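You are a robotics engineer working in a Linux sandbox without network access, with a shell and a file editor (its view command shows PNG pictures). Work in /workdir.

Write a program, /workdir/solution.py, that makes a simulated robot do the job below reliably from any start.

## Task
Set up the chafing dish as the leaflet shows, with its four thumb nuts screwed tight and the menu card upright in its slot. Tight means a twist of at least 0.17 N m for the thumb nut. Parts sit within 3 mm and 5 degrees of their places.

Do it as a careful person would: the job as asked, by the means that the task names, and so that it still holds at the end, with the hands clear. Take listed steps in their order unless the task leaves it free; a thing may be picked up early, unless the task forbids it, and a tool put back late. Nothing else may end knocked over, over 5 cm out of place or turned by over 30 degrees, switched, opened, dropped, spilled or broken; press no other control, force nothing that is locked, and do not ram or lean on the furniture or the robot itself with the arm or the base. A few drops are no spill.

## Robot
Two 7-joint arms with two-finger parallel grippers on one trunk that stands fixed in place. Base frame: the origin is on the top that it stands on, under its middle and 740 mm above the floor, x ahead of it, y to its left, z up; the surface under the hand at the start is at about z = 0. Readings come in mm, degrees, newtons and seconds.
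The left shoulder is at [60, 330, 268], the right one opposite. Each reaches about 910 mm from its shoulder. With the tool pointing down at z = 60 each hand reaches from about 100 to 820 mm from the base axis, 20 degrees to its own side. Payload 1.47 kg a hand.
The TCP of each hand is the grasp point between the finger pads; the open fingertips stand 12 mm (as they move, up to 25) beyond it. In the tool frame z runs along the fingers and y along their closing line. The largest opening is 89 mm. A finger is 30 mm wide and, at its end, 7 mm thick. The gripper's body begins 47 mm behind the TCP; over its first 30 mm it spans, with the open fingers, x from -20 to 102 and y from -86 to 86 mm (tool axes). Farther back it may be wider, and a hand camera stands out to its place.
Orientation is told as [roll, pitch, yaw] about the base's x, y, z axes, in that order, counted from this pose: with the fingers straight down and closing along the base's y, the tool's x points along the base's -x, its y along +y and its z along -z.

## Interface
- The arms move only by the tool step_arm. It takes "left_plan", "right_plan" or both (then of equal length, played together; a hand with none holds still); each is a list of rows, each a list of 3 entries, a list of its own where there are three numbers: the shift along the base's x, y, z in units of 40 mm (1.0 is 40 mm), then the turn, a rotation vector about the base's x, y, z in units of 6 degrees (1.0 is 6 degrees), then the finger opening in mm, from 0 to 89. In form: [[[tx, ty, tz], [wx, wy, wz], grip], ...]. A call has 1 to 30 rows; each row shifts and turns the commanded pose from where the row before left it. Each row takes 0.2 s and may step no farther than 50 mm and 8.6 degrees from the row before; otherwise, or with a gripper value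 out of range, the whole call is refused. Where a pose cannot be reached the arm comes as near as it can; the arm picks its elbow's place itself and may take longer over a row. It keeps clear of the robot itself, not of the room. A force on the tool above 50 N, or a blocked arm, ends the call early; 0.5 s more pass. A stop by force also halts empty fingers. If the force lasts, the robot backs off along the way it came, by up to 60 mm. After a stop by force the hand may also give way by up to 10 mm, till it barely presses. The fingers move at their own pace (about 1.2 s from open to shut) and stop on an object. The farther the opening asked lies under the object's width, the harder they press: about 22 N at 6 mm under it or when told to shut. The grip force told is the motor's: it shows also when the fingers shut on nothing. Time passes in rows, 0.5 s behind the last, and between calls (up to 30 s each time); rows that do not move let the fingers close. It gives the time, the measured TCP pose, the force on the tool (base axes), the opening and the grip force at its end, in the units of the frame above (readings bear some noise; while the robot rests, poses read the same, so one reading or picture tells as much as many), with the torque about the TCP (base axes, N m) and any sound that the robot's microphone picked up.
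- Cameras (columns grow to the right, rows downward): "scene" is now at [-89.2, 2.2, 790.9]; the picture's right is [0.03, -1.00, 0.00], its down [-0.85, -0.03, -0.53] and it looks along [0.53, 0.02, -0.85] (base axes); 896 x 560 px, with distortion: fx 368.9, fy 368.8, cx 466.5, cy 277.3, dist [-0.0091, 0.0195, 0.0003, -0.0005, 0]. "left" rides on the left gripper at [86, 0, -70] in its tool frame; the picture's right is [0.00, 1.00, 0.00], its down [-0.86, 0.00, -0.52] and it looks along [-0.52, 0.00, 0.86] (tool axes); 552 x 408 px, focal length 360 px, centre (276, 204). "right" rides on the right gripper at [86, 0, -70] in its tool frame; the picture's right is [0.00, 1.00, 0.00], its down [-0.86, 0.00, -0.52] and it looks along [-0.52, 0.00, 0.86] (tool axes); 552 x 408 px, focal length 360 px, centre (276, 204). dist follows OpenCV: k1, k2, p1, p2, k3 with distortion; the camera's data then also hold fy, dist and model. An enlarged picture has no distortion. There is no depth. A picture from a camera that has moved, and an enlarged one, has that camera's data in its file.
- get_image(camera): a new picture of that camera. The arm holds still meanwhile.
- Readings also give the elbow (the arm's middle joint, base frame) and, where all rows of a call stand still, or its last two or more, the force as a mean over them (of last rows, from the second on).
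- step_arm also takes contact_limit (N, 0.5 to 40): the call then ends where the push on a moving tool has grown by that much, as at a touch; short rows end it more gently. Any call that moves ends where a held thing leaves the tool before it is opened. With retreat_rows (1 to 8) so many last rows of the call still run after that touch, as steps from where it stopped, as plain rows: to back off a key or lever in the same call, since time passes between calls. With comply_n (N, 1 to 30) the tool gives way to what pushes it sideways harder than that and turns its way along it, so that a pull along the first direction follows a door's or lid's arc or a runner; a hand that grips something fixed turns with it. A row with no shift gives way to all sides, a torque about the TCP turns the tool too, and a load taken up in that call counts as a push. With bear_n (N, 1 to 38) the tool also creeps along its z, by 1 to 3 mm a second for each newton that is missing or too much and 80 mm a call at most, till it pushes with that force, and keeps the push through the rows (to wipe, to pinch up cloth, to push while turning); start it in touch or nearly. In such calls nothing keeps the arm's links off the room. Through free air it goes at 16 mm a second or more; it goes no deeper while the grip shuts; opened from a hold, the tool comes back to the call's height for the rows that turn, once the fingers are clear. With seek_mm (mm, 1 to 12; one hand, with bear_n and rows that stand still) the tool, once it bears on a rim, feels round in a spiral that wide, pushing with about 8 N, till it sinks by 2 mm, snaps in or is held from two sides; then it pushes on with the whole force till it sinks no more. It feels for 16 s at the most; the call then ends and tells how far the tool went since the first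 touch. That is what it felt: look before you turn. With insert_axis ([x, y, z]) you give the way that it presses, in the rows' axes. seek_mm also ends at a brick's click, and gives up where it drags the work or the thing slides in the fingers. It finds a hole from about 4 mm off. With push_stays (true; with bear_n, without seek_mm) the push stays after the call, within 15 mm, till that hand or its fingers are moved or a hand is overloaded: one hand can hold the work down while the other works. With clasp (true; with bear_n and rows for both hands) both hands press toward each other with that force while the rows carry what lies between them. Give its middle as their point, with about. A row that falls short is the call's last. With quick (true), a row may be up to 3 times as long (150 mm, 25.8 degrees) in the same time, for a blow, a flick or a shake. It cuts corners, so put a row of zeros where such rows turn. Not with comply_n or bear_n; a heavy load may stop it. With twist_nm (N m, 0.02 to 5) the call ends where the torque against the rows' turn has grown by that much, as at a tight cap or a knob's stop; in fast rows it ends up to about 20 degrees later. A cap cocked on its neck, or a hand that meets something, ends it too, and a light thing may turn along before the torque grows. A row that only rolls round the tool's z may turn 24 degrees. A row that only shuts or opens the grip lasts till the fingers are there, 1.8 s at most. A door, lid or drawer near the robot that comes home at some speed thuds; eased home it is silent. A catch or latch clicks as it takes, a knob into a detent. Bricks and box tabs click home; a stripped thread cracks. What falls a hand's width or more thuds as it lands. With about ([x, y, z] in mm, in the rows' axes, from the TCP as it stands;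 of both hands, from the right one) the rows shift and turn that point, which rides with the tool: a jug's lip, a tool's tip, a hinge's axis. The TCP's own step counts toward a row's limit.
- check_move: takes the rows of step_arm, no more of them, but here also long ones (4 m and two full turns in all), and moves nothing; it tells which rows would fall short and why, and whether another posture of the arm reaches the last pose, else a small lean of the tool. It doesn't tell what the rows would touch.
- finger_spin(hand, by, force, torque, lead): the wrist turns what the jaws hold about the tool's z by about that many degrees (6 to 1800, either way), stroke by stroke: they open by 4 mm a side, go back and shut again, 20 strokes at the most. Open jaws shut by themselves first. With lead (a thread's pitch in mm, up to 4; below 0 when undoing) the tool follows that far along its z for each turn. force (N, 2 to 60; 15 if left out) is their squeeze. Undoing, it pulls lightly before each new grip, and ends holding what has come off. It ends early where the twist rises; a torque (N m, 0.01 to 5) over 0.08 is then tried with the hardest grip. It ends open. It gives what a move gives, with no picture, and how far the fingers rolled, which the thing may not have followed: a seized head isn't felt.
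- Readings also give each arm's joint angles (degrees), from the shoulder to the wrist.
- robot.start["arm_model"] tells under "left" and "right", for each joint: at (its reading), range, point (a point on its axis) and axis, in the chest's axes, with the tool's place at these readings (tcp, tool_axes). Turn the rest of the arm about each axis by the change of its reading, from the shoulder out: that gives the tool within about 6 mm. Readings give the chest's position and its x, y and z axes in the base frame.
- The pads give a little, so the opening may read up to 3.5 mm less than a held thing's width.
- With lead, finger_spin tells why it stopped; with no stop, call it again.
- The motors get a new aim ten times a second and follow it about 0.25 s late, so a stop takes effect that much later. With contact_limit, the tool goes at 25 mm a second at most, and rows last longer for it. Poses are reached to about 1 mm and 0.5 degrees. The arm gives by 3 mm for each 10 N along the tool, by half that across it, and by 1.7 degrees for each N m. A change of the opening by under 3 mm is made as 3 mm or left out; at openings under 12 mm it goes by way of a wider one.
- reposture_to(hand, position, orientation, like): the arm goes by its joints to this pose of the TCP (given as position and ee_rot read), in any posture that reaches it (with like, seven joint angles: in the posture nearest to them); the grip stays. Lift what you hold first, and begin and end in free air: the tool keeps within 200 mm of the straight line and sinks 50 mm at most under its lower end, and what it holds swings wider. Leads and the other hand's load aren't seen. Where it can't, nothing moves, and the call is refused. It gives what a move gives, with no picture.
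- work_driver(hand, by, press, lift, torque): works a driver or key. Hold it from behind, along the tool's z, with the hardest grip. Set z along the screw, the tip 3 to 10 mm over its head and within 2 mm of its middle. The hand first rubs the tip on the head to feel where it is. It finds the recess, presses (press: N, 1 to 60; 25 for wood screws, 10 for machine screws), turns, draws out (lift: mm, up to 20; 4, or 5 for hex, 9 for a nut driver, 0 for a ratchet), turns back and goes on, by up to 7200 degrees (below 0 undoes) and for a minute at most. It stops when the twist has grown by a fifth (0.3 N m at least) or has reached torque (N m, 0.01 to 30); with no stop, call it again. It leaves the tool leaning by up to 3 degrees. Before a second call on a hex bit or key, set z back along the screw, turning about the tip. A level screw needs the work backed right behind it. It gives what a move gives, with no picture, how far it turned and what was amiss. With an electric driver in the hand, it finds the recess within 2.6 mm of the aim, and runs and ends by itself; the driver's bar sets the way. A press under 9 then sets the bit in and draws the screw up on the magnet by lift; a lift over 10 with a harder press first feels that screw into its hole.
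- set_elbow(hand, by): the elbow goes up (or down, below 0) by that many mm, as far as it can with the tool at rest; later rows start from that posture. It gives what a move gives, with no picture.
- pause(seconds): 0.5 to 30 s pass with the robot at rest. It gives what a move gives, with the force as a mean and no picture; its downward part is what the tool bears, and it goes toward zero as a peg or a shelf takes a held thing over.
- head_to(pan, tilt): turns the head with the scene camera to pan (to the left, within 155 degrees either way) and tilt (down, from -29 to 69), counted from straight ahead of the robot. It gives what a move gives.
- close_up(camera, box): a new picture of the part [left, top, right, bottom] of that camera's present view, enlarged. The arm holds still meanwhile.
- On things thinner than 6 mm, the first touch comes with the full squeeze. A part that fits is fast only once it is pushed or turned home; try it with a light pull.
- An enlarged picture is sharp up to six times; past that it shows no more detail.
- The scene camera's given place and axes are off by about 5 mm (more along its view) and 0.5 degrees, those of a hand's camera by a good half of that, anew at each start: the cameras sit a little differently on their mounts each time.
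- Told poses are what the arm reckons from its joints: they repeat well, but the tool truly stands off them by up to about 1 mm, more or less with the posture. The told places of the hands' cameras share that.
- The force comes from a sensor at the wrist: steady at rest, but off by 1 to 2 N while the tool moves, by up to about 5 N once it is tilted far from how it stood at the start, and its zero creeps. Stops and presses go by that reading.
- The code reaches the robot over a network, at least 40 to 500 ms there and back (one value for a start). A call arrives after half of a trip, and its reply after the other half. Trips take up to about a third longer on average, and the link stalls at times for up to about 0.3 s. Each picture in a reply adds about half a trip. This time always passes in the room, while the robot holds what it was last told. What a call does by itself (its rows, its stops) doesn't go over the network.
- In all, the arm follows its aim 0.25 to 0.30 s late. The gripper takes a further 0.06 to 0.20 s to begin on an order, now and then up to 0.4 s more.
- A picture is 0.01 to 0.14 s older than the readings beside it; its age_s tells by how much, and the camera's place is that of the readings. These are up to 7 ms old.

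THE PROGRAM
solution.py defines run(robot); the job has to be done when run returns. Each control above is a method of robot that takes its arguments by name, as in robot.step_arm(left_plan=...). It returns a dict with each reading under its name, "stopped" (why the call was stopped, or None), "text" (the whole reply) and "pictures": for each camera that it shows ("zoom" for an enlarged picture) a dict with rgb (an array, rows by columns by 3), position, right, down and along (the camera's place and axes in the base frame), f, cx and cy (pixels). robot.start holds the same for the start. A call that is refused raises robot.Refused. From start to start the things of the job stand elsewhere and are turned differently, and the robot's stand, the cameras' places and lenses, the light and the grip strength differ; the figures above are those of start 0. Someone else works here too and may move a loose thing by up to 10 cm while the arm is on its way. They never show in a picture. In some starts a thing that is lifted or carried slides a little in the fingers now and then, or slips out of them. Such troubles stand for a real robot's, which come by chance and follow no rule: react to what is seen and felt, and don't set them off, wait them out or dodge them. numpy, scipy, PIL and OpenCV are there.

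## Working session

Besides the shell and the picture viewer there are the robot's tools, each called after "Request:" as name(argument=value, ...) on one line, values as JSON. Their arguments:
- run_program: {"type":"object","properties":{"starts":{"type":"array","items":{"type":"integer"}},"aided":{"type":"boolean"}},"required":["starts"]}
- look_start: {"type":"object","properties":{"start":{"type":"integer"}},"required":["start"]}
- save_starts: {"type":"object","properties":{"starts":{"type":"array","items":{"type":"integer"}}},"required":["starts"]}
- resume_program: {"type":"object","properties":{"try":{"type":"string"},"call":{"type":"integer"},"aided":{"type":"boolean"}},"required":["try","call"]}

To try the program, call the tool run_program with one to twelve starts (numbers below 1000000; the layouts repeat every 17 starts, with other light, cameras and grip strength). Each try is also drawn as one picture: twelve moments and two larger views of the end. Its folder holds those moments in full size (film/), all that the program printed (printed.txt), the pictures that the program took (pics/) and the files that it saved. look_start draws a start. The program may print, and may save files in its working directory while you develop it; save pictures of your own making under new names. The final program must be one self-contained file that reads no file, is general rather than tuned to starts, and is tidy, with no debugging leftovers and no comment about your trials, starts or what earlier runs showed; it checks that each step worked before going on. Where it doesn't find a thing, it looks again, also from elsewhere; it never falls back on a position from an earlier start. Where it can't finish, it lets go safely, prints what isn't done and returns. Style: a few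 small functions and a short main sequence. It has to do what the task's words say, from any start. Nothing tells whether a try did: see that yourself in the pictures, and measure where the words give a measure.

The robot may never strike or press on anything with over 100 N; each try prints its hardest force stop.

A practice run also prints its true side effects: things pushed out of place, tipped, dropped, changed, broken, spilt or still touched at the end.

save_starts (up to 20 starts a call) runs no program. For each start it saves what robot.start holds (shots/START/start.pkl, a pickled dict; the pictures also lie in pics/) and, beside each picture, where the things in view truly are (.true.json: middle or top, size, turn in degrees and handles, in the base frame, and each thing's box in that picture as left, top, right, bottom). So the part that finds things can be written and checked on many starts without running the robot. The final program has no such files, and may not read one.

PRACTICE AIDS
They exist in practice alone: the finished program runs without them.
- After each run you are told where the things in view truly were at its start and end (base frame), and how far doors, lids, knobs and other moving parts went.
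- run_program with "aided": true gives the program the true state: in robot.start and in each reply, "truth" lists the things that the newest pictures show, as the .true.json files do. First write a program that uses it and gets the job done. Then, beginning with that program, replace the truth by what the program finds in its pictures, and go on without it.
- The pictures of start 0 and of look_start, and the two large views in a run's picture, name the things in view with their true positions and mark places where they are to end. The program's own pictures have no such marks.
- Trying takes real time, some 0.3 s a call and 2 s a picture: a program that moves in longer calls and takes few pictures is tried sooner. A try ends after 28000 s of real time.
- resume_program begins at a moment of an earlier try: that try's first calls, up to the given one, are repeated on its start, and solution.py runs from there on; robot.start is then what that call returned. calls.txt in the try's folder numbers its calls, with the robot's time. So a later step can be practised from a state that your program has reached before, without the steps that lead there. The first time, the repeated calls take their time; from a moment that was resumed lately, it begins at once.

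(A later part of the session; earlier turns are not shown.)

```bash
cd /workdir && cmp solution.py solution_051.py && cmp prog.py solution.py && wc -l solution.py src/*
```

```text
  2096 solution.py
    76 src/a_geometry.py
   293 src/b_parts.py
   291 src/c_vision.py
   122 src/d_reach.py
   216 src/e_robot.py
   342 src/f_finding.py
   453 src/g_handling.py
   240 src/h_steps.py
    63 src/i_job.py
  4192 total
```

```bash
cd /workdir && cat src/h_steps.py
```

```text
# ---------------------------------------------------------------- the steps

TIGHT = 0.27
LOOSE_FITS = (PAN, DISH, LID)                       # their seats don't centre them
SHIFTS = [point[:2] for far in (30, 50, 70) for point in circle(far, 0)[::3]]


def loose_parts(cell, kind):
    return [part for part in cell.of(kind) if part.root is not cell.tray]


def draw_nearer(cell, part, seat):
    """Slides a large part to where it is easier to take; for the frame, the pan is slid out of its way first."""
    if part.kind is FRAME and bother(cell, part, seat) > 120:
        for pan in loose_parts(cell, PAN):
            ease(cell, pan, SHIFTS, lambda: 2 * max(0, 80 - gap_between(pan.solids, part.solids)))
    if ease(cell, part, SHIFTS, lambda: bother(cell, part, seat)):
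        review(cell)


def fetch(cell, seat):
    """Takes up a part for the seat, one that has fallen on other things first; tells which arm has it."""
    complete(cell, [seat.kind])
    for part in loose_parts(cell, seat.kind):
        if part.kind.size > 200 and part.pose[2, 3] < 1:
            draw_nearer(cell, part, seat)
    for _ in range(6):
        loose = loose_parts(cell, seat.kind)
        astray = [part for part in loose if not part.base and (part.pose[2, 3] > 1 or lean(part.pose) > 1)]
        for parts in filter(None, [[part] for part in astray] + [[part for part in loose if part not in astray]]):
            plan = plan_move(cell, parts, seat.pose, seat.rise)
            if plan:
                pick(plan)
                return plan.arm
            if relay(cell, parts[0], seat):
                review(cell)
                break
        else:
            break
    for part in loose_parts(cell, seat.kind)[:1]:
        part.lost = True
    raise Trouble(f"no {seat.kind.name} can be brought to its place")


def lies_in(part, seat, slack, tilt=4, high=3):
    """Whether the part lies in the seat: within `slack` sideways, twice as many degrees turned, `tilt` and `high`."""
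    miss = inv(nearest_like(part.kind, seat.pose, part.pose)) @ part.pose
    return (norm(miss[:2, 3]) < slack and abs(miss[2, 3]) < high and lean(miss) < tilt
            and abs(heading(miss[:3, 0])) < 2 * slack)


def note_seated(part, seat):
    """Notes the part as seated; one that fits loosely is taken to be where it was seen."""
    goal = nearest_like(part.kind, seat.pose, part.pose)
    part.pose = levelled(part.pose, goal[2, 3]) if part.kind in LOOSE_FITS else goal
    part.base, part.lost = seat.base, False


def gauge(cell, part, picture):
    """Measures in one picture just how the tray, the frame and a part on them lie to each other."""
    stand = cell.group(cell.tray)
    for body in [[part]] + [[one for one in stand if one.kind in kinds] for kinds in ((FRAME, NUT), (TRAY, CAN))]:
        refit(cell, body, [picture], STILL, reach=2)


def inspect(arm, seat, part):
    """Sees that the part has gone into its seat, and just where it sits."""
    cell, part.pose, part.base = arm.cell, nearest_like(part.kind, seat.pose, part.pose), None
    picture = overlook(arm, part, cell.tray.pose[:3, 1]) if part.kind.size > 100 else arm.look()
    sight(arm, picture, seat.pose[2, 3])
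    pictures = [arm.look(part.corners) if part.kind is NUT else picture] + head_views(cell, part)
    found = refit(cell, [part], pictures, [2, 2, 0.5, 0.3, 0.3, 2])
    if not (found and lies_in(part, seat, 6) and (found.quality > 0.6 or part.kind in (CAN, LEG, NUT))):
        raise missing(part)
    if part.kind in LOOSE_FITS:
        part.pose = levelled(part.pose, seat.pose[2, 3])
        gauge(cell, part, picture)


def centre(cell, seat, part):
    """Slides a part that fits loosely till it is near both the middle of its seat and its place on the tray."""
    x, _, z = (inv(cell.tray.pose) @ seat.pose)[:3, 3]
    seats = seat, replace(seat, base=cell.tray, local=pose(53 * round(x / 53), 0, z))
    while part.nudges < 5 and not all(lies_in(part, one, 1.4 + 0.2 * part.nudges) for one in seats):
        part.nudges += 1
        goal = levelled(sum(nearest_like(part.kind, one.pose, part.pose) for one in seats) / 2, part.pose[2, 3])
        plan = plan_drag(cell, part, goal)
        if plan:
            cell.park(but=plan.arm)
            drag(plan, goal)
            inspect(plan.arm, seat, part)


def put_part(cell, seat):
    part = next((part for part in loose_parts(cell, seat.kind) if lies_in(part, seat, 6, 2.5)), None)
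    if not part:
        arm = fetch(cell, seat)
        part = arm.load
        deliver(arm, seat)
        part.lost = True
        withdraw(arm)
        inspect(arm, seat, part)
    if part.kind in LOOSE_FITS:
        centre(cell, seat, part)
    note_seated(part, seat)


def spin_tight(arm, seat):
    """Spins the nut between the fingers down its stud till it is tight, unwinding the wrist for each go."""
    upright, unwound = seat.pose @ from_above(0, 0, 5, 0, 24.5)[4].grasp, min(UNWOUND, arm.side * arm.joints[6])
    for _ in range(6):
        back, level = arm.side * arm.joints[6] - unwound, max(arm.tool[2, 3], upright[2, 3])
        for _ in range(2 if back > 15 else 0):
            glide(arm, pose(*seat.pose[:2, 3], level, heading(-arm.tool[:3, 0]) + back / 2) @ DOWN)
        reply = arm.order("finger_spin", hand=arm.name, by=1080, force=15, torque=TIGHT, lead=1)
        arm.opening = arm.gap
        if "torque asked" in (reply["stopped"] or ""):
            return
    raise Trouble("the thumb nut doesn't get tight")


def put_nut(cell, seat):
    start = Seat(NUT, seat.base, seat.local @ pose(z=6), 3, 2.2)
    nut, arm = next((nut for nut in loose_parts(cell, NUT) if lies_in(nut, start, 8, 10, 8)), None), None
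    if not nut:
        arm = fetch(cell, start)
        nut = arm.load
        deliver(arm, start)
        arm.load, nut.lost = None, True
        if lean(arm.tool @ DOWN) > 3:
            withdraw(arm)
            arm.park()
            arm = None
    if not arm:
        nut.pose = levelled(start.pose, np.clip(nut.pose[2, 3], seat.pose[2, 3], start.pose[2, 3]))
        upright = [hold for hold in NUT.holds if lean(hold.grasp @ DOWN) < 1]
        plan = plan_move(cell, [nut], nut.pose, RISE, upright, False)
        if not plan:
            raise Trouble("the thumb nut can't be reached from straight above")
        approach(plan)
        arm = plan.arm
    spin_tight(arm, seat)
    withdraw(arm)
    inspect(arm, seat, nut)
    note_seated(nut, seat)


def beside_slot(cell, y, z, gap):
    """Brings a hand to the slot's side of the stand, the fingers' narrow sides at y and their tips at z on the tray."""
    ways = []
    for arm, tilt in product(cell.arms, range(-28, 9, 4)):
        local = pose(0, y, z, 90, tilt) @ DOWN @ pose(x=15.5, z=-fingertip(gap))
        way = arm.access(cell.tray.pose @ local, gap, 60, arm.room())
        if way:
            ways.append((way.cost + abs(tilt) + 10 * arm.parked, arm, local, way.joints))
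    if not ways:
        raise Trouble("the slot's side of the stand can't be reached")
    _, arm, local, joints = min(ways, key=itemgetter(0))
    cell.park(but=arm)
    arm.travel(joints)
    arm.stay(gap=gap)
    sight(arm, arm.look(), 0)
    glide(arm, cell.tray.pose @ local, contact_limit=4)
    return arm


def along_tray(arm, x=0, y=0, z=0):
    return shifted(arm.tool, *arm.cell.tray.pose[:3, :3] @ [x, y, z])


def leaning_seat(cell):
    """The cost and the seat of wedging the card in its slot, leaning out for the hand to clear the frame."""
    ways = []
    for angle in (15, 17, 19):
        sunk = (4.8 - 4 * np.cos(np.radians(angle))) / np.sin(np.radians(angle))
        local = SLOT @ pose(y=-2.4, z=12, roll=angle) @ pose(y=2, z=-sunk)
        seat = Seat(CARD, cell.tray, shifted(local, y=0.7), sunk, 1)
        ways.append((bother(cell, cell.of(CARD)[0], seat) + angle, seat))
    return min(ways, key=itemgetter(0))


def set_tray(cell):
    """Draws the empty tray nearer by its rings if its slot would be hard to reach with the frame on."""
    def cost():
        cell.parts.append(Part(FRAME, cell.tray.pose @ pose(z=112)))
        price = leaning_seat(cell)[0]
        cell.parts.pop()
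        return price

    if cost() > 70:
        ease(cell, cell.tray, [38 * cell.tray.pose[:2, 1]], cost)


def wedge(arm, seat):
    """Lowers the leaning card into the slot's mouth."""
    height = lower(arm, seat.pose[2, 3], 3)
    if height < -5:                                 # no touch: it lies deeper in the fingers than it seemed
        arm.carried = shifted(arm.carried, z=-8)
        raise Trouble("the menu card doesn't reach its slot")
    if height > seat.slack:
        arm.slide(along_tray(arm, y=-2), pace=0.5, bear_n=3, **PRESS)


def stand_up(arm):
    """Pushes the leaning card upright and then down; tells whether it has gone to the slot's bottom."""
    arm.slide(along_tray(arm, y=21), pace=1.5, contact_limit=3)
    for y, z in ((-5, 0), (0, 25), (18, 0)):
        glide(arm, along_tray(arm, 0, y, z))
    arm.slide(along_tray(arm, z=-22), pace=2, contact_limit=4)
    return arm.tool[2, 3] - fingertip(arm.opening) < 70


def jog(arm):
    """Nudges the card, which stands between the open fingers, off either end of its slot."""
    ends = [along_tray(arm, x) for x in (-11.5, 11.5, 0)]
    for T in ends:
        arm.slide(T, pace=1.5, contact_limit=2)


def put_card(cell, seat):
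    """Leans the card into the slot's mouth, as the frame leaves the hand no room over it, then pushes it upright."""
    card = cell.of(CARD)[0]
    if not lies_in(card, seat, 15, 30, 15):
        leaning = leaning_seat(cell)[1]
        arm = fetch(cell, leaning)
        deliver(arm, leaning, wedge)
        card.lost = True
        withdraw(arm)
    if not lies_in(card, seat, 3, 4, 2):
        arm = beside_slot(cell, -126, 60, 20)
        card.pose, card.lost = seat.pose, True
        if not stand_up(arm):
            withdraw(arm)
            arm = beside_slot(cell, -99, 31, 89)
            jog(arm)
        withdraw(arm)
        inspect(arm, seat, card)
    note_seated(card, seat)
```

```bash
cd /workdir && cat src/g_handling.py
```

```text
# ---------------------------------------------------------------- taking and setting down

RISE = 100
UNWOUND = -35                                       # from this angle, the right wrist can turn on by half a turn
PRESS = {"insert_axis": [0, 0, -1]}
ASIDE = ((0, 0), (0, 0), (1.2, 0.5), (-1.2, -0.5), (-0.5, 1.2), (0.5, -1.2))


@dataclass
class Seat:
    """Where a part belongs on its base, and how deep it goes in."""
    kind: Kind
    base: Part
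    local: np.ndarray
    depth: float
    slack: float                                    # a touch higher than this over the seat is on its rim

    @property
    def pose(self):
        return self.base.pose @ self.local

    @property
    def rise(self):
        return self.depth + headroom(self.kind)


@dataclass
class Plan:
    cost: float
    arm: Arm
    part: Part
    hold: Hold
    joints: np.ndarray


def headroom(kind):
    """How high over a surface a part is brought before it is lowered."""
    return max(60, kind.droop + 25)


def blindness(T):
    """A cost for tool poses in which the hand's camera looks too far off the plumb line to see what is under it."""
    return max(0, 130 - lean(T @ CAMERA)) * 0.6


def effort(arm, part, goal, start, end):
    """A cost for turning the joints and the part on its way to `goal`; a nut needs room for the wrist to turn on."""
    cramped = max(0, arm.side * end[6] - UNWOUND) * (part.kind is NUT)
    return abs(end - start).max() / 40 + norm(turn_between(part.pose, goal)) * part.kind.size / 1000 + cramped / 4


def plan_move(cell, parts, goal, rise, holds=None, turning=True):
    """The easiest way to take one of these parts that also serves to set it down at `goal`; None if there is none."""
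    kind, best, known = parts[0].kind, None, {}
    ends = [goal @ pose(yaw=yaw) for yaw in turns_of(kind) if turning or not yaw]
    rooms = {(arm, held): arm.room(but=parts * held) for arm in cell.arms for held in (False, True)}

    def access(arm, T, gap, height, held):
        key = arm, gap, (T.round(2) + 0.0).tobytes()
        if key not in known:
            known[key] = arm.access(T, gap, height, rooms[arm, held])
        return known[key]

    for hold, arm, part in product(sorted(holds or kind.holds, key=attrgetter("cost")), cell.arms, parts):
        if best and hold.cost >= best.cost:
            break
        downward = [end for end in ends if end[2] @ hold.grasp[:, 2] < -0.2]
        take = downward and access(arm, part.pose @ hold.outside, hold.width + hold.berth, RISE, False)
        for end in downward if take else ():
            put = access(arm, end @ hold.grasp, hold.width + 9, rise, True)
            if put:
                cost = hold.cost + take.cost + put.cost + effort(arm, part, end, take.joints, put.joints)
                cost += sum(blindness(T @ hold.grasp) for T in (part.pose, end))
                if not best or cost < best.cost:
                    best = Plan(cost, arm, part, hold, take.joints)
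    return best


def glide(arm, T, **options):
    stopped = arm.slide(T, **options)
    if stopped:
        raise Trouble(f"the {arm.name} hand was stopped: {stopped}")


def settle(arm, goal, size, slack, limit=8):
    """Takes what the fingers hold to about `slack` from pose `goal`; small steps are halved, as they overshoot."""
    glide(arm, goal @ inv(arm.carried), contact_limit=limit)
    for enough in np.linspace(slack, max(slack, 0.9), 10):
        held = arm.tool @ arm.carried
        miss, turn, middle = (goal - held)[:2, 3], turn_between(held, goal), pose(*held[:3, 3])
        turn *= abs(turn) > 110 * enough / max(size, 80)
        if norm(miss) < enough and not turn.any():
            break
        glide(arm, middle @ from_twist(0.55 * np.r_[miss, 0, turn]) @ inv(middle) @ arm.tool)


def finger_axes(arm):
    """Upright axes at the pads, with y along the closing line."""
    line = arm.tool[:3, 1]
    ahead = np.cross(line, [0, 0, 1]) / norm(line[:2])
    return from_axes(ahead, line, np.cross(ahead, line), apply(arm.tool, [0, 0, 12]))


def overlap(part, tool, gap):
    """How far the fingertips reach down past the part's top, and so how far it can sink between them."""
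    return part.corners[:, 2].max() - apply(tool, oblong(30, 0, fingertip(gap)))[:, 2].min()


def aligned(cell, picture):
    """The picture, with its camera's place corrected so that it shows the stand where that is known to be."""
    stand = cell.group(cell.tray)
    fit(stand, [picture], FIXED, None, cell.solids(but=stand), 3, [3, 3, 4, 0.2, 0.2, 0.2])
    return picture


def head_views(cell, part):
    """The head's picture of a part at the stand; none of a nut, which it shows too coarsely."""
    return [] if part.kind is NUT else [aligned(cell, cell.look(part.corners))]


def check_load(arm, more=()):
    """Sees whether the part still lies in the fingers as it did, and if not, how it lies now."""
    cell, part, axes = arm.cell, arm.load, finger_axes(arm)
    pictures = [arm.look(part.corners)] + head_views(cell, part) + [aligned(cell, picture) for picture in more]
    solids, small = cell.solids(but=[part]), part.kind.size < 100
    best = fit([part], pictures, np.full(6, 0.1), solids=solids, reach=2)
    best.quality += 0.1 * small
    slips = (product(np.arange(0, np.clip(overlap(part, arm.tool, arm.gap) - 2.5, 1, 41), 10), [0], (0, -12, 12))
             if small else product([0], (0, -6, 6, -12, 12, -18, 18, -24, 24), (0, -7, 7, -16, 16)))
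    slips = [axes @ pose(0, 0, -sunk, 0, pitch, roll) @ inv(axes) for sunk, roll, pitch in slips]
    for starts, enough in ((slips[:1], 1), (slips[1:], 0.72)):
        best = best_fit(best, [part], starts, enough, pictures, [1.5, 0.3, 5, 3, 6, 2], axes, solids, 8)
    if not is_sure(part.kind, best, 0.9):
        raise Trouble(f"it can't be seen how the {part.kind.name} lies in the fingers")
    part.pose = best.move @ part.pose
    arm.carried = inv(arm.tool) @ part.pose


def is_gone(cell, parts):
    """Whether the head has a view of where these parts should be, and doesn't see them there."""
    seen = fit(parts, [cell.look(parts[0].corners)], NEAR, None, cell.solids(but=parts), 3)
    return seen.count > 40 and not is_sure(parts[0].kind, seen, 0.75)


def follow(cell, part, picture, reach):
    """Refits the part, and moves what is on it along; tells whether it is there, as a hidden nut is taken to be."""
    found = refit(cell, [part], [picture], reach=reach)
    if found:
        move_all([other for other in cell.parts if other.base is part], found.move)
    return found is not None or part.kind is NUT and not in_plain_view(cell, part, picture)


def approach(plan):
    """Brings the open fingers down round the part, following it by eye; for the card, which may lean, its rack."""
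    cell, arm, part, hold, large = plan.arm.cell, plan.arm, plan.part, plan.hold, plan.part.kind.size > 200
    guide = part.base if part.kind is CARD and part.base else part
    height = np.clip(overlap(part, part.pose @ hold.outside, hold.width) + 10, 0, RISE - 20)
    if large and not follow(cell, part, overlook(arm, part), 12):
        raise missing(part)
    arm.travel(plan.joints)
    arm.stay(gap=max(hold.width + 30, 70))
    for reach in (3, 3, 3) if large else (12, 5, 5, 5):
        if not follow(cell, guide, arm.look(guide.corners), reach) and (not large or is_gone(cell, [part])):
            break
        target = backed(part.pose @ hold.outside, height)
        if distance(arm.tool, target) < 3:
            return glide(arm, part.pose @ hold.grasp, contact_limit=6)
        glide(arm, target, gap=hold.width + hold.berth, contact_limit=10 if lean(part.pose) > 1 else None)
    raise missing(guide)


def lift(arm):
    """Lifts the load straight up till it is free of what is round it and, if the way is open, of what it lay within."""
    load, room, heights = arm.load, arm.room(), range(35, 150, 15)
    if load.kind is LEG and 5 < lean(load.pose) < 40:
        glide(arm, shifted(arm.tool, *20 * load.pose[:3, 2]), pace=8, contact_limit=15)
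    middle, half = load.kind.box
    points = points_in([(load.pose @ pose(*middle), half)])
    plays = [room.clearance(points + [0, 0, z]) for z in heights]
    rims = [part.corners[:, 2].max() for part in arm.cell.parts if part is not load and covers(part, load.middle)]
    least = max(rims) - points[:, 2].min() if rims and min(plays) > 2 else 0
    height = next((z for z, play in zip(heights, plays) if z > least and play > 12), 150)
    glide(arm, shifted(arm.tool, z=height + load.kind.droop), pace=12, contact_limit=30)


def check_way_up(cell, nut, picture, quality):
    """Makes sure that a nut which seems upright, and fits a close picture this well, isn't upside down."""
    twin = Part(NUT, nut.pose @ NUT.twins[0])
    rival = fit([twin], [picture], solids=cell.solids([nut])).quality
    if rival > max(0.75, quality):
        nut.pose = twin.pose
        raise Trouble("the thumb nut lies upside down")
    if quality < max(0.65, rival):
        raise missing(nut)


def grip(plan):
    """Shuts the fingers on the part, which they centre between them."""
    arm, part = plan.arm, plan.part
    arm.stay(gap=0)
    arm.width, arm.carried = plan.hold.width, inv(arm.tool) @ part.pose
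    arm.carried[1, 3] -= (arm.carried @ plan.hold.grasp)[1, 3]
    part.pose = arm.tool @ arm.carried


def pick(plan):
    cell, arm, part = plan.arm.cell, plan.arm, plan.part
    plan.hold.cost += 12
    approach(plan)
    if part.kind is PAN:                            # its handle is low: the pads need all of it
        arm.stay(gap=10)
        arm.slide(arm.tool @ pose(z=5), pace=1.5, contact_limit=3)
    grip(plan)
    picture, spread = arm.look(part.corners), [2, 2, 0.01, 0.5, 0.05, 2] if lean(part.pose) < 1 else [2, 2, 1, 3, 1, 3]
    seen = refit(cell, [part], [picture], spread, finger_axes(arm), 4)
    if part.kind is NUT and lean(part.pose) < 20 and in_plain_view(cell, part, picture):
        check_way_up(cell, part, picture, seen.quality if seen else 0)
    if abs(arm.gap - arm.width) > (6 if part.kind is NUT else 2.5):
        raise missing(part)
    plan.hold.cost -= 12
    arm.load, arm.carried, part.base = part, inv(arm.tool) @ part.pose, None
    if plan.hold.entry:
        glide(arm, arm.tool @ pose(z=-plan.hold.entry), contact_limit=15)
    lift(arm)


def on_edge(arm, T):
    """A posture that holds the load over pose T nearly on its edge, where it has less leverage, or None."""
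    room, grip = arm.room(), pose(*(T @ inv(arm.carried))[:3, 3])
    axis = np.cross(T[:3, 3] - grip[:3, 3], [0, 0, 1])
    inward = -arm.side * np.sign(axis @ grip[:3, 3])
    for angle in (65, 50, 35):
        turn = grip @ from_twist(np.r_[0, 0, 0, angle * axis / norm(axis)]) @ inv(grip)
        way = arm.access(shifted(turn @ T @ inv(arm.carried), z=60), arm.width, 0, room)
        if way:
            return np.clip(way.joints + np.r_[np.zeros(6), 55 * inward], *LIMITS)
    return None


def way_over(arm, goal, rise):
    """The handiest of the load's like turns for coming down to `goal` and the posture for it, or None."""
    room, ways = arm.room(), []
    for turn in turns_of(arm.load.kind):
        end = goal @ pose(yaw=turn)
        way = arm.access(end @ inv(arm.carried), arm.width + 5, rise, room, -1.2)
        if way:
            ways.append((way.cost + effort(arm, arm.load, end, arm.joints, way.joints), turn, way.joints))
    return min(ways, key=itemgetter(0))[1:] if ways else None


def carry(arm, goal, rise):
    """Takes the load to `rise` over `goal`, the long frame on its edge; tells by which turn it will sit there."""
    way = way_over(arm, goal, rise)
    if not way:
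        raise Trouble(f"the {arm.load.kind.name} can't be set down as it is held")
    turn, joints = way
    if arm.load.kind is FRAME and norm((arm.load.pose - goal)[:2, 3]) > 100:
        for via in [on_edge(arm, levelled(T, goal[2, 3] + rise)) for T in (arm.load.pose, goal @ pose(yaw=turn))]:
            if via is not None and arm.route(via) is not None:
                arm.travel(via)
    arm.travel(joints)
    return turn


def sight(arm, picture, level):
    """Corrects the place of the stand by how the picture shows its parts up to about this level."""
    cell, stand = arm.cell, arm.cell.group(arm.cell.tray)
    low = [part for part in stand if part.pose[2, 3] < level + 50]
    if arm.load:
        picture.fingers += [(frame, half + 2) for frame, half in arm.load.solids]
    found = refit(cell, low, [picture], STILL, reach=2.5) or refit(cell, low, [picture], NEAR)
    if found:
        move_all([part for part in stand if part not in low], found.move)
    elif is_gone(cell, stand):
        raise missing(cell.tray)
    cell.tray.lost = False


def hover(arm, seat, aside):
    """Brings the load, by eye, to just over its seat; the other hand looks at the frame's far end."""
    turn = carry(arm, seat.pose, seat.rise)
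    for height, slack in ((18, 2), (5, 0.4)):
        if seat.kind.droop and arm.gap > arm.width + 3.5:
            set_down(arm, [])
            raise Trouble(f"the {seat.kind.name} has prised the fingers apart and needs a new grip")
        far_end = 2 * arm.load.middle - finger_axes(arm)[:3, 3]
        more = hand_views(arm.cell, far_end, 240) if seat.kind is FRAME and slack < 1 else ()
        sight(arm, arm.look(), seat.pose[2, 3])
        check_load(arm, more)
        settle(arm, shifted(seat.pose @ pose(yaw=turn), *aside, seat.depth + height), seat.kind.size, slack)


def lower(arm, level, limit=6):
    """Lowers the load till it touches; tells how far over `level` it then is."""
    arm.slide(shifted(arm.tool, z=level - 6 - arm.load.pose[2, 3]), pace=3, contact_limit=limit)
    return arm.load.pose[2, 3] - level


def insert(arm, seat):
    """Lowers the load into its seat, feeling for the way in if it lands on the rim."""
    level = seat.pose[2, 3]
    if lower(arm, level) > seat.slack and lower(arm, level) > seat.slack:
        arm.stay(10, bear_n=8, seek_mm=3, **PRESS)
        arm.slide(shifted(arm.tool, z=3))
        if lower(arm, level) > seat.slack:
            raise Trouble(f"the {seat.kind.name} doesn't go in")


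def withdraw(arm):
    """Opens the fingers and draws them back."""
    arm.load = None
    arm.stay(gap=max(arm.opening, arm.gap + 9))
    glide(arm, backed(arm.tool, 25), pace=8)
    glide(arm, shifted(arm.tool, z=RISE - 25), gap=max(arm.opening, 50))


def still_holds(arm):
    """After a mishap: lets the fingers shut, and tells whether the load is still between them."""
    part, arm.load = arm.load, None
    arm.stay(6)
    if arm.gap > 2:
        arm.load, arm.width = part, min(arm.width, arm.gap)
    else:
        part.pose, part.lost = levelled(part.pose), True
    return arm.load is not None


def deliver(arm, seat, enter=insert):
    """Brings the load into its seat, trying afresh if it slides or lands on the rim."""
    cell = arm.cell
    for aside in ASIDE:
        if not way_over(arm, seat.pose, seat.rise):
            break
        try:
            hover(arm, seat, aside)
            return enter(arm, seat)
        except Trouble as trouble:
            if not (arm.load and still_holds(arm)):
                raise
            print(f"Trying again: {trouble}")
        glide(arm, shifted(arm.tool, z=max(10, seat.pose[2, 3] + seat.rise - arm.load.pose[2, 3])), pace=8)
        if cell.tray.lost:
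            relocate(cell, cell.tray, [arm.look(), cell.look(area_corners(around(cell.tray.middle, 240)))])
    raise Trouble(f"the {seat.kind.name} can't be brought into its seat")


def free_spots(cell, part, turn=EYE):
    """Poses, nearest first, at which the part has room on the table where something as large has stood."""
    room = Room(FURNITURE[1:] + cell.solids(but=[part]))
    turned = Part(part.kind, turn @ pose(*-part.kind.box[0]))
    for spot in sorted(cell.spots, key=lambda spot: norm(spot.middle - part.middle)):
        placed = turned.moved(shifted(spot.pose, z=-turned.corners[:, 2].min()))
        if spot.kind.holds and spot.kind.size > 0.9 * part.kind.size and room.clearance(points_in(placed.solids)) > 10:
            yield placed.pose


def set_down(arm, goals):
    """Puts the load on the table at the first of the poses that the arm can reach, or else on what is under it."""
    part, goal = arm.load, next((T for T in goals if way_over(arm, T, headroom(arm.load.kind))), None)
    if goal is not None:
        carry(arm, goal, headroom(part.kind))
    lower(arm, -30)
    withdraw(arm)
    part.lost = True


def clear_hands(cell):
    """Frees the hands of what they hold and takes them away from things."""
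    for arm in cell.arms:
        if arm.load and still_holds(arm):
            set_down(arm, free_spots(cell, arm.load))
        if arm.room().clearance(*placed_balls(arm.side, arm.joints, hand_balls(arm.gap))) < 20:
            withdraw(arm)
        arm.park()


def bother(cell, part, seat):
    """The cost of the easiest way to bring the part to its seat."""
    plan = plan_move(cell, [part], seat.pose, seat.rise)
    return plan.cost if plan else 999


def plan_drag(cell, part, goal):
    return plan_move(cell, [part], goal, RISE, part.kind.drags, False)


def drag(plan, goal):
    """Slides a part, without lifting it, by as much as it lies off `goal`."""
    arm, part, move = plan.arm, plan.part, goal @ inv(plan.part.pose)
    approach(plan)
    part.lost = True
    goal = move @ part.pose
    grip(plan)
    with suppress(Trouble):
        settle(arm, goal, part.kind.size, 0.6, 25)
    part.pose = levelled(arm.tool @ arm.carried, goal[2, 3])
    withdraw(arm)


def on_table(cell, part):
    """Whether the part is about within the ground between the robot and where things first stood."""
    ground = np.vstack([thing.corners for thing in cell.spots + [cell.tray]] + [oblong(200, 800, 0, 100)])
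    ground = cv2.convexHull(ground[:, :2].astype("f"))
    return all(cv2.pointPolygonTest(ground, corner, True) > -48 for corner in part.corners[:, :2].tolist())


def ease(cell, part, shifts, cost):
    """Slides a part by that one of the shifts which lessens cost() most; tells whether any was worth it."""
    start, others, ways = part.pose, cell.solids(but=[part]), []
    worth = cost() - 12
    for x, y in shifts if worth > 25 else ():
        moved = [part.moved(pose(k * x, k * y, 4.5)) for k in (0.5, 1)]
        if all(gap_between(one.solids, others) > 4 and on_table(cell, one) for one in moved):
            part.pose = goal = shifted(start, x, y)
            price, part.pose = cost() + np.hypot(x, y) / 20, start
            if price < worth and (plan := plan_drag(cell, part, goal)):
                ways.append((price + plan.cost / 2, plan, goal))
    if ways:
        _, plan, goal = min(ways, key=itemgetter(0))
        drag(plan, goal)
        part.lost = not refit(cell, [part], [overlook(plan.arm, part)], reach=12)
    return bool(ways)


def relays(cell, part):
    """Plans and goals for taking the part to a free spot: upright, on its side or, at the worst, still upside down."""
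    rooms = [(arm, arm.room()) for arm in cell.arms]
    holds = [hold for hold in part.kind.holds + (scooping(part) if part.kind is NUT else [])
             if any(arm.access(part.pose @ hold.grasp, hold.width + hold.berth, 0, room) for arm, room in rooms)]
    turns = [EYE] + [pose(yaw=yaw, pitch=90) for yaw in range(0, 360, 45) if part.kind.topples > 90]
    goals = [T for turn in turns for T in list(free_spots(cell, part, turn))[:3]]
    if lean(part.pose) > 135:
        goals += [T for T in free_spots(cell, part, pose(pitch=180)) if distance(T, part.pose) > 30]
    for goal in goals if holds else ():
        if plan := plan_move(cell, [part], goal, headroom(part.kind), holds):
            yield plan, goal


def relay(cell, part, seat):
    """Takes a part that lies awkwardly to a pose on the table that is better for it; tells whether there was one."""
    way = None
    for plan, goal in relays(cell, part):
        if plan_move(cell, [Part(part.kind, goal)], seat.pose, seat.rise):
            way = plan, goal
            break
        if lean(part.pose) > 135:
            way = way or (plan, goal)
    if way:
        pick(way[0])
        set_down(way[0].arm, [way[1]])
    return bool(way)
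```

```bash
cd /workdir && cat src/i_job.py && cat /tmp/m.py; cat t15.py; ls runs | tail -5; ls runs/051 | head -30
```

```text
# ---------------------------------------------------------------- the job

def steps(cell):
    """The seats of each of the leaflet's steps, in its order."""
    tray, frame, pan = cell.tray, cell.of(FRAME)[0], cell.of(PAN)[0]
    yield [Seat(CAN, tray, pose(x, 0, 12), 12, 6) for x in (-55, 55)]
    yield [Seat(LEG, tray, pose(x, y, 12), 22, 5) for x, y in SOCKETS]
    yield [Seat(FRAME, tray, pose(z=112), 21, 7)]
    yield [Seat(NUT, frame, pose(x, y, 12), 9, 7.5) for x, y in SOCKETS]
    yield [Seat(PAN, frame, pose(z=-31), 43, 12)]
    yield [Seat(DISH, pan, pose(x, 0, 4), 66, 11) for x in (-53, 53)]
    yield [Seat(LID, pan, inv(pan.pose) @ dish.pose @ pose(z=56.5), 8, 3.5) for dish in cell.of(DISH)]
    yield [Seat(CARD, tray, SLOT, 12, 2)]


def open_seats(cell):
    """The seats that are not yet filled, in the leaflet's order and the farthest first."""
    for seats in steps(cell):
        for seat in sorted(seats, key=lambda seat: -norm(seat.pose[:2, 3])):
            if not any(part.base is seat.base and distance(part.pose, seat.pose) < 10 for part in cell.of(seat.kind)):
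                yield seat


def persist(cell, step, *arguments):
    """Does a step, starting afresh after each mishap; tells whether it got done."""
    for _ in range(7):
        try:
            clear_hands(cell)
            review(cell)
            step(cell, *arguments)
            return True
        except Trouble as trouble:
            print(f"Trying again: {trouble}")
    return False


def fill(cell, seat):
    if not persist(cell, {NUT: put_nut, CARD: put_card}.get(seat.kind, put_part), seat):
        raise Trouble(f"the {seat.kind.name} doesn't get into its place")


def put_back_easel(cell):
    """Slides the easel back to where it first stood if something has shoved it away."""
    for easel, first in product(cell.of(EASEL), cell.spots):
        way = (first.pose - easel.pose)[:2, 3]
        if first.kind is EASEL and norm(way) > 45:
            persist(cell, ease, easel, [way, 0.7 * way], lambda: distance(easel.pose, first.pose))


def run(robot):
    cell = Cell(robot)
    try:
        get_ready(cell)
        persist(cell, set_tray)
        while seat := next(open_seats(cell), None):
            fill(cell, seat)
            put_back_easel(cell)
    except Trouble as trouble:
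        print(f"Giving up: {trouble}")
        left = [seat.kind for seat in open_seats(cell)] if cell.spots else [CAN, LEG, FRAME, NUT, PAN, DISH, LID, CARD]
        print("Not in place:", ", ".join(kind.name for kind in left))
    with suppress(Trouble):
        clear_hands(cell)
import numpy as np
D={271:((549,-81,140),(543,-90),(542,-90),(582,-124),(583,-126),(500,-56),(501,-56),(606,-14),(584,-125),(500,-54)),
272:((525,-119,138),(518,-128),(518,-128),(556,-163),(557,-162),(477,-92),(479,-92),(586,-52),(559,-164),(477,-91)),
273:((528,109,88),(518,109),(519,109),(520,56),(516,56),(521,162),(519,162),(619,107),(515,55),(519,165)),
274:((494,-118,135),(487,-126),(487,-125),(524,-161),(524,-161),(449,-87),(450,-87),(558,-53),(525,-164),(448,-87)),
275:((495,-143,132),(487,-151),(486,-151),(523,-192),(523,-190),(451,-113),(451,-112),(563,-83),(523,-192),(450,-111)),
276:((530,-115,139),(523,-124),(523,-122),(563,-156),(564,-157),(483,-89),(482,-89),(590,-47),(565,-160),(482,-87)),
277:((483,96,98),(473,96),(472,96),(480,43),(480,42),(466,147),(467,147),(573,109),(480,41),(466,149)),
278:((539,-94,133),(531,-103),(531,-102),(567,-139),(568,-140),(494,-63),(494,-63),(603,-33),(569,-141),(493,-62)),
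279:((531,-95,136),(524,-104),(523,-104),(561,-140),(561,-141),(485,-67),(485,-68),(593,-29),(563,-142)),
280:((540,-116,140.4),(535,-124),(533,-124),(575,-157),(575,-157),(493,-92),(493,-91),(599,-46),(576,-159),(491,-90)),
281:((528,-102,128),(519,-109),(519,-110),(550,-151),(551,-151),(487,-67),(487,-66),(599,-46),(552,-153))}
G=[(0,0),(0,0),(-53,0),(-53,0),(53,0),(53,0),(0,-102),(-55,0),(55,0)]
print('frame pan dish lid dish lid card can can | lid-dish')
for k,(t,*ps) in D.items():
    a=np.radians(t[2]); R=np.array([[np.cos(a),-np.sin(a)],[np.sin(a),np.cos(a)]])
    e=[(np.array(p)-t[:2])@R-[0,11]-g for p,g in zip(ps,G)]
    print(k,np.linalg.norm(e,axis=1).round(1),np.linalg.norm(e[3]-e[2]).round(1),np.linalg.norm(e[5]-e[4]).round(1))
"""measures pan, dishes and lids in the inspection pictures of a pure run"""
import rp,dev,pl,lay,glob,json,sys,re
import prog as P
from prog import *
from t12 import letters,place
def looks(run):
    c0=rp.ready(run); k=int(run.split('start')[1])%17; F=pl.pics(run); L=letters(run)
    ns=[m.start()+1 for m in re.finditer('rPH',L) if m.start()>L.rindex('f')]
    cell=lay.load(k); cell.mount,cell.head=c0.mount,c0.head; cell.tray.pose=c0.tray.pose
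    while len(cell.of(NUT))<4: cell.parts.append(Part(NUT,EYE))
    lay.build(cell,DISH); stand=cell.group(cell.tray); arm=cell.arms[0]; part=cell.of(PAN)[0]; last=ns[0]
    f=max((fit_from(pose(*y*cell.tray.pose[:2,1]),stand,[Picture(rp.data(F[ns[0]]))],ON_TABLE,None,[],6) for y in (0,38)),key=QUALITY); move_all(stand,f.move)
    for n in ns:
        if 'PPH' in L[last:n]:
            seat=next(open_seats(cell))
            if seat.kind is CARD: break
            part=loose_parts(cell,seat.kind)[0]; part.pose,part.base=seat.pose,seat.base
        last=n; d=rp.data(F[n]); place(arm,d,50)
        pic=max((Picture(d,a.mount,arm.fingers) for a in c0.arms),key=lambda p:fit(cell.group(cell.tray),[p],NEAR,reach=3).quality)
        yield n,cell,arm,part,pic,Picture(rp.data(F[n+1]),cell.mount)
def rel(cell,p):
    T=inv(cell.tray.pose)@p.pose; return f'{p.kind.name.split()[-1]}({T[0,3]-53*round(T[0,3]/53):4.1f} {T[1,3]:4.1f} {(heading(T[:3,0])+90)%180-90:4.1f})'
if __name__=='__main__':
  for run in sys.argv[1:]:
    for n,cell,arm,part,pic,head in looks(run):
        sight(arm,pic,part.pose[2,3]); 
        for p in cell.group(cell.tray):
            if p.kind in LOOSE_FITS and (p is part or p.kind is not DISH or not any(l.base and distance(l.pose,p.pose)<60 for l in cell.of(LID))): refit(cell,[p],[pic],NEAR,reach=3)
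        gauge(cell,part,pic)
        print(n,part.kind.name[-4:],*[rel(cell,p) for p in cell.group(cell.tray) if p.kind in (FRAME,)+LOOSE_FITS])
051_start277
051_start278
051_start279
051_start280
051_start281ls: cannot access 'runs/051': No such file or directory
```

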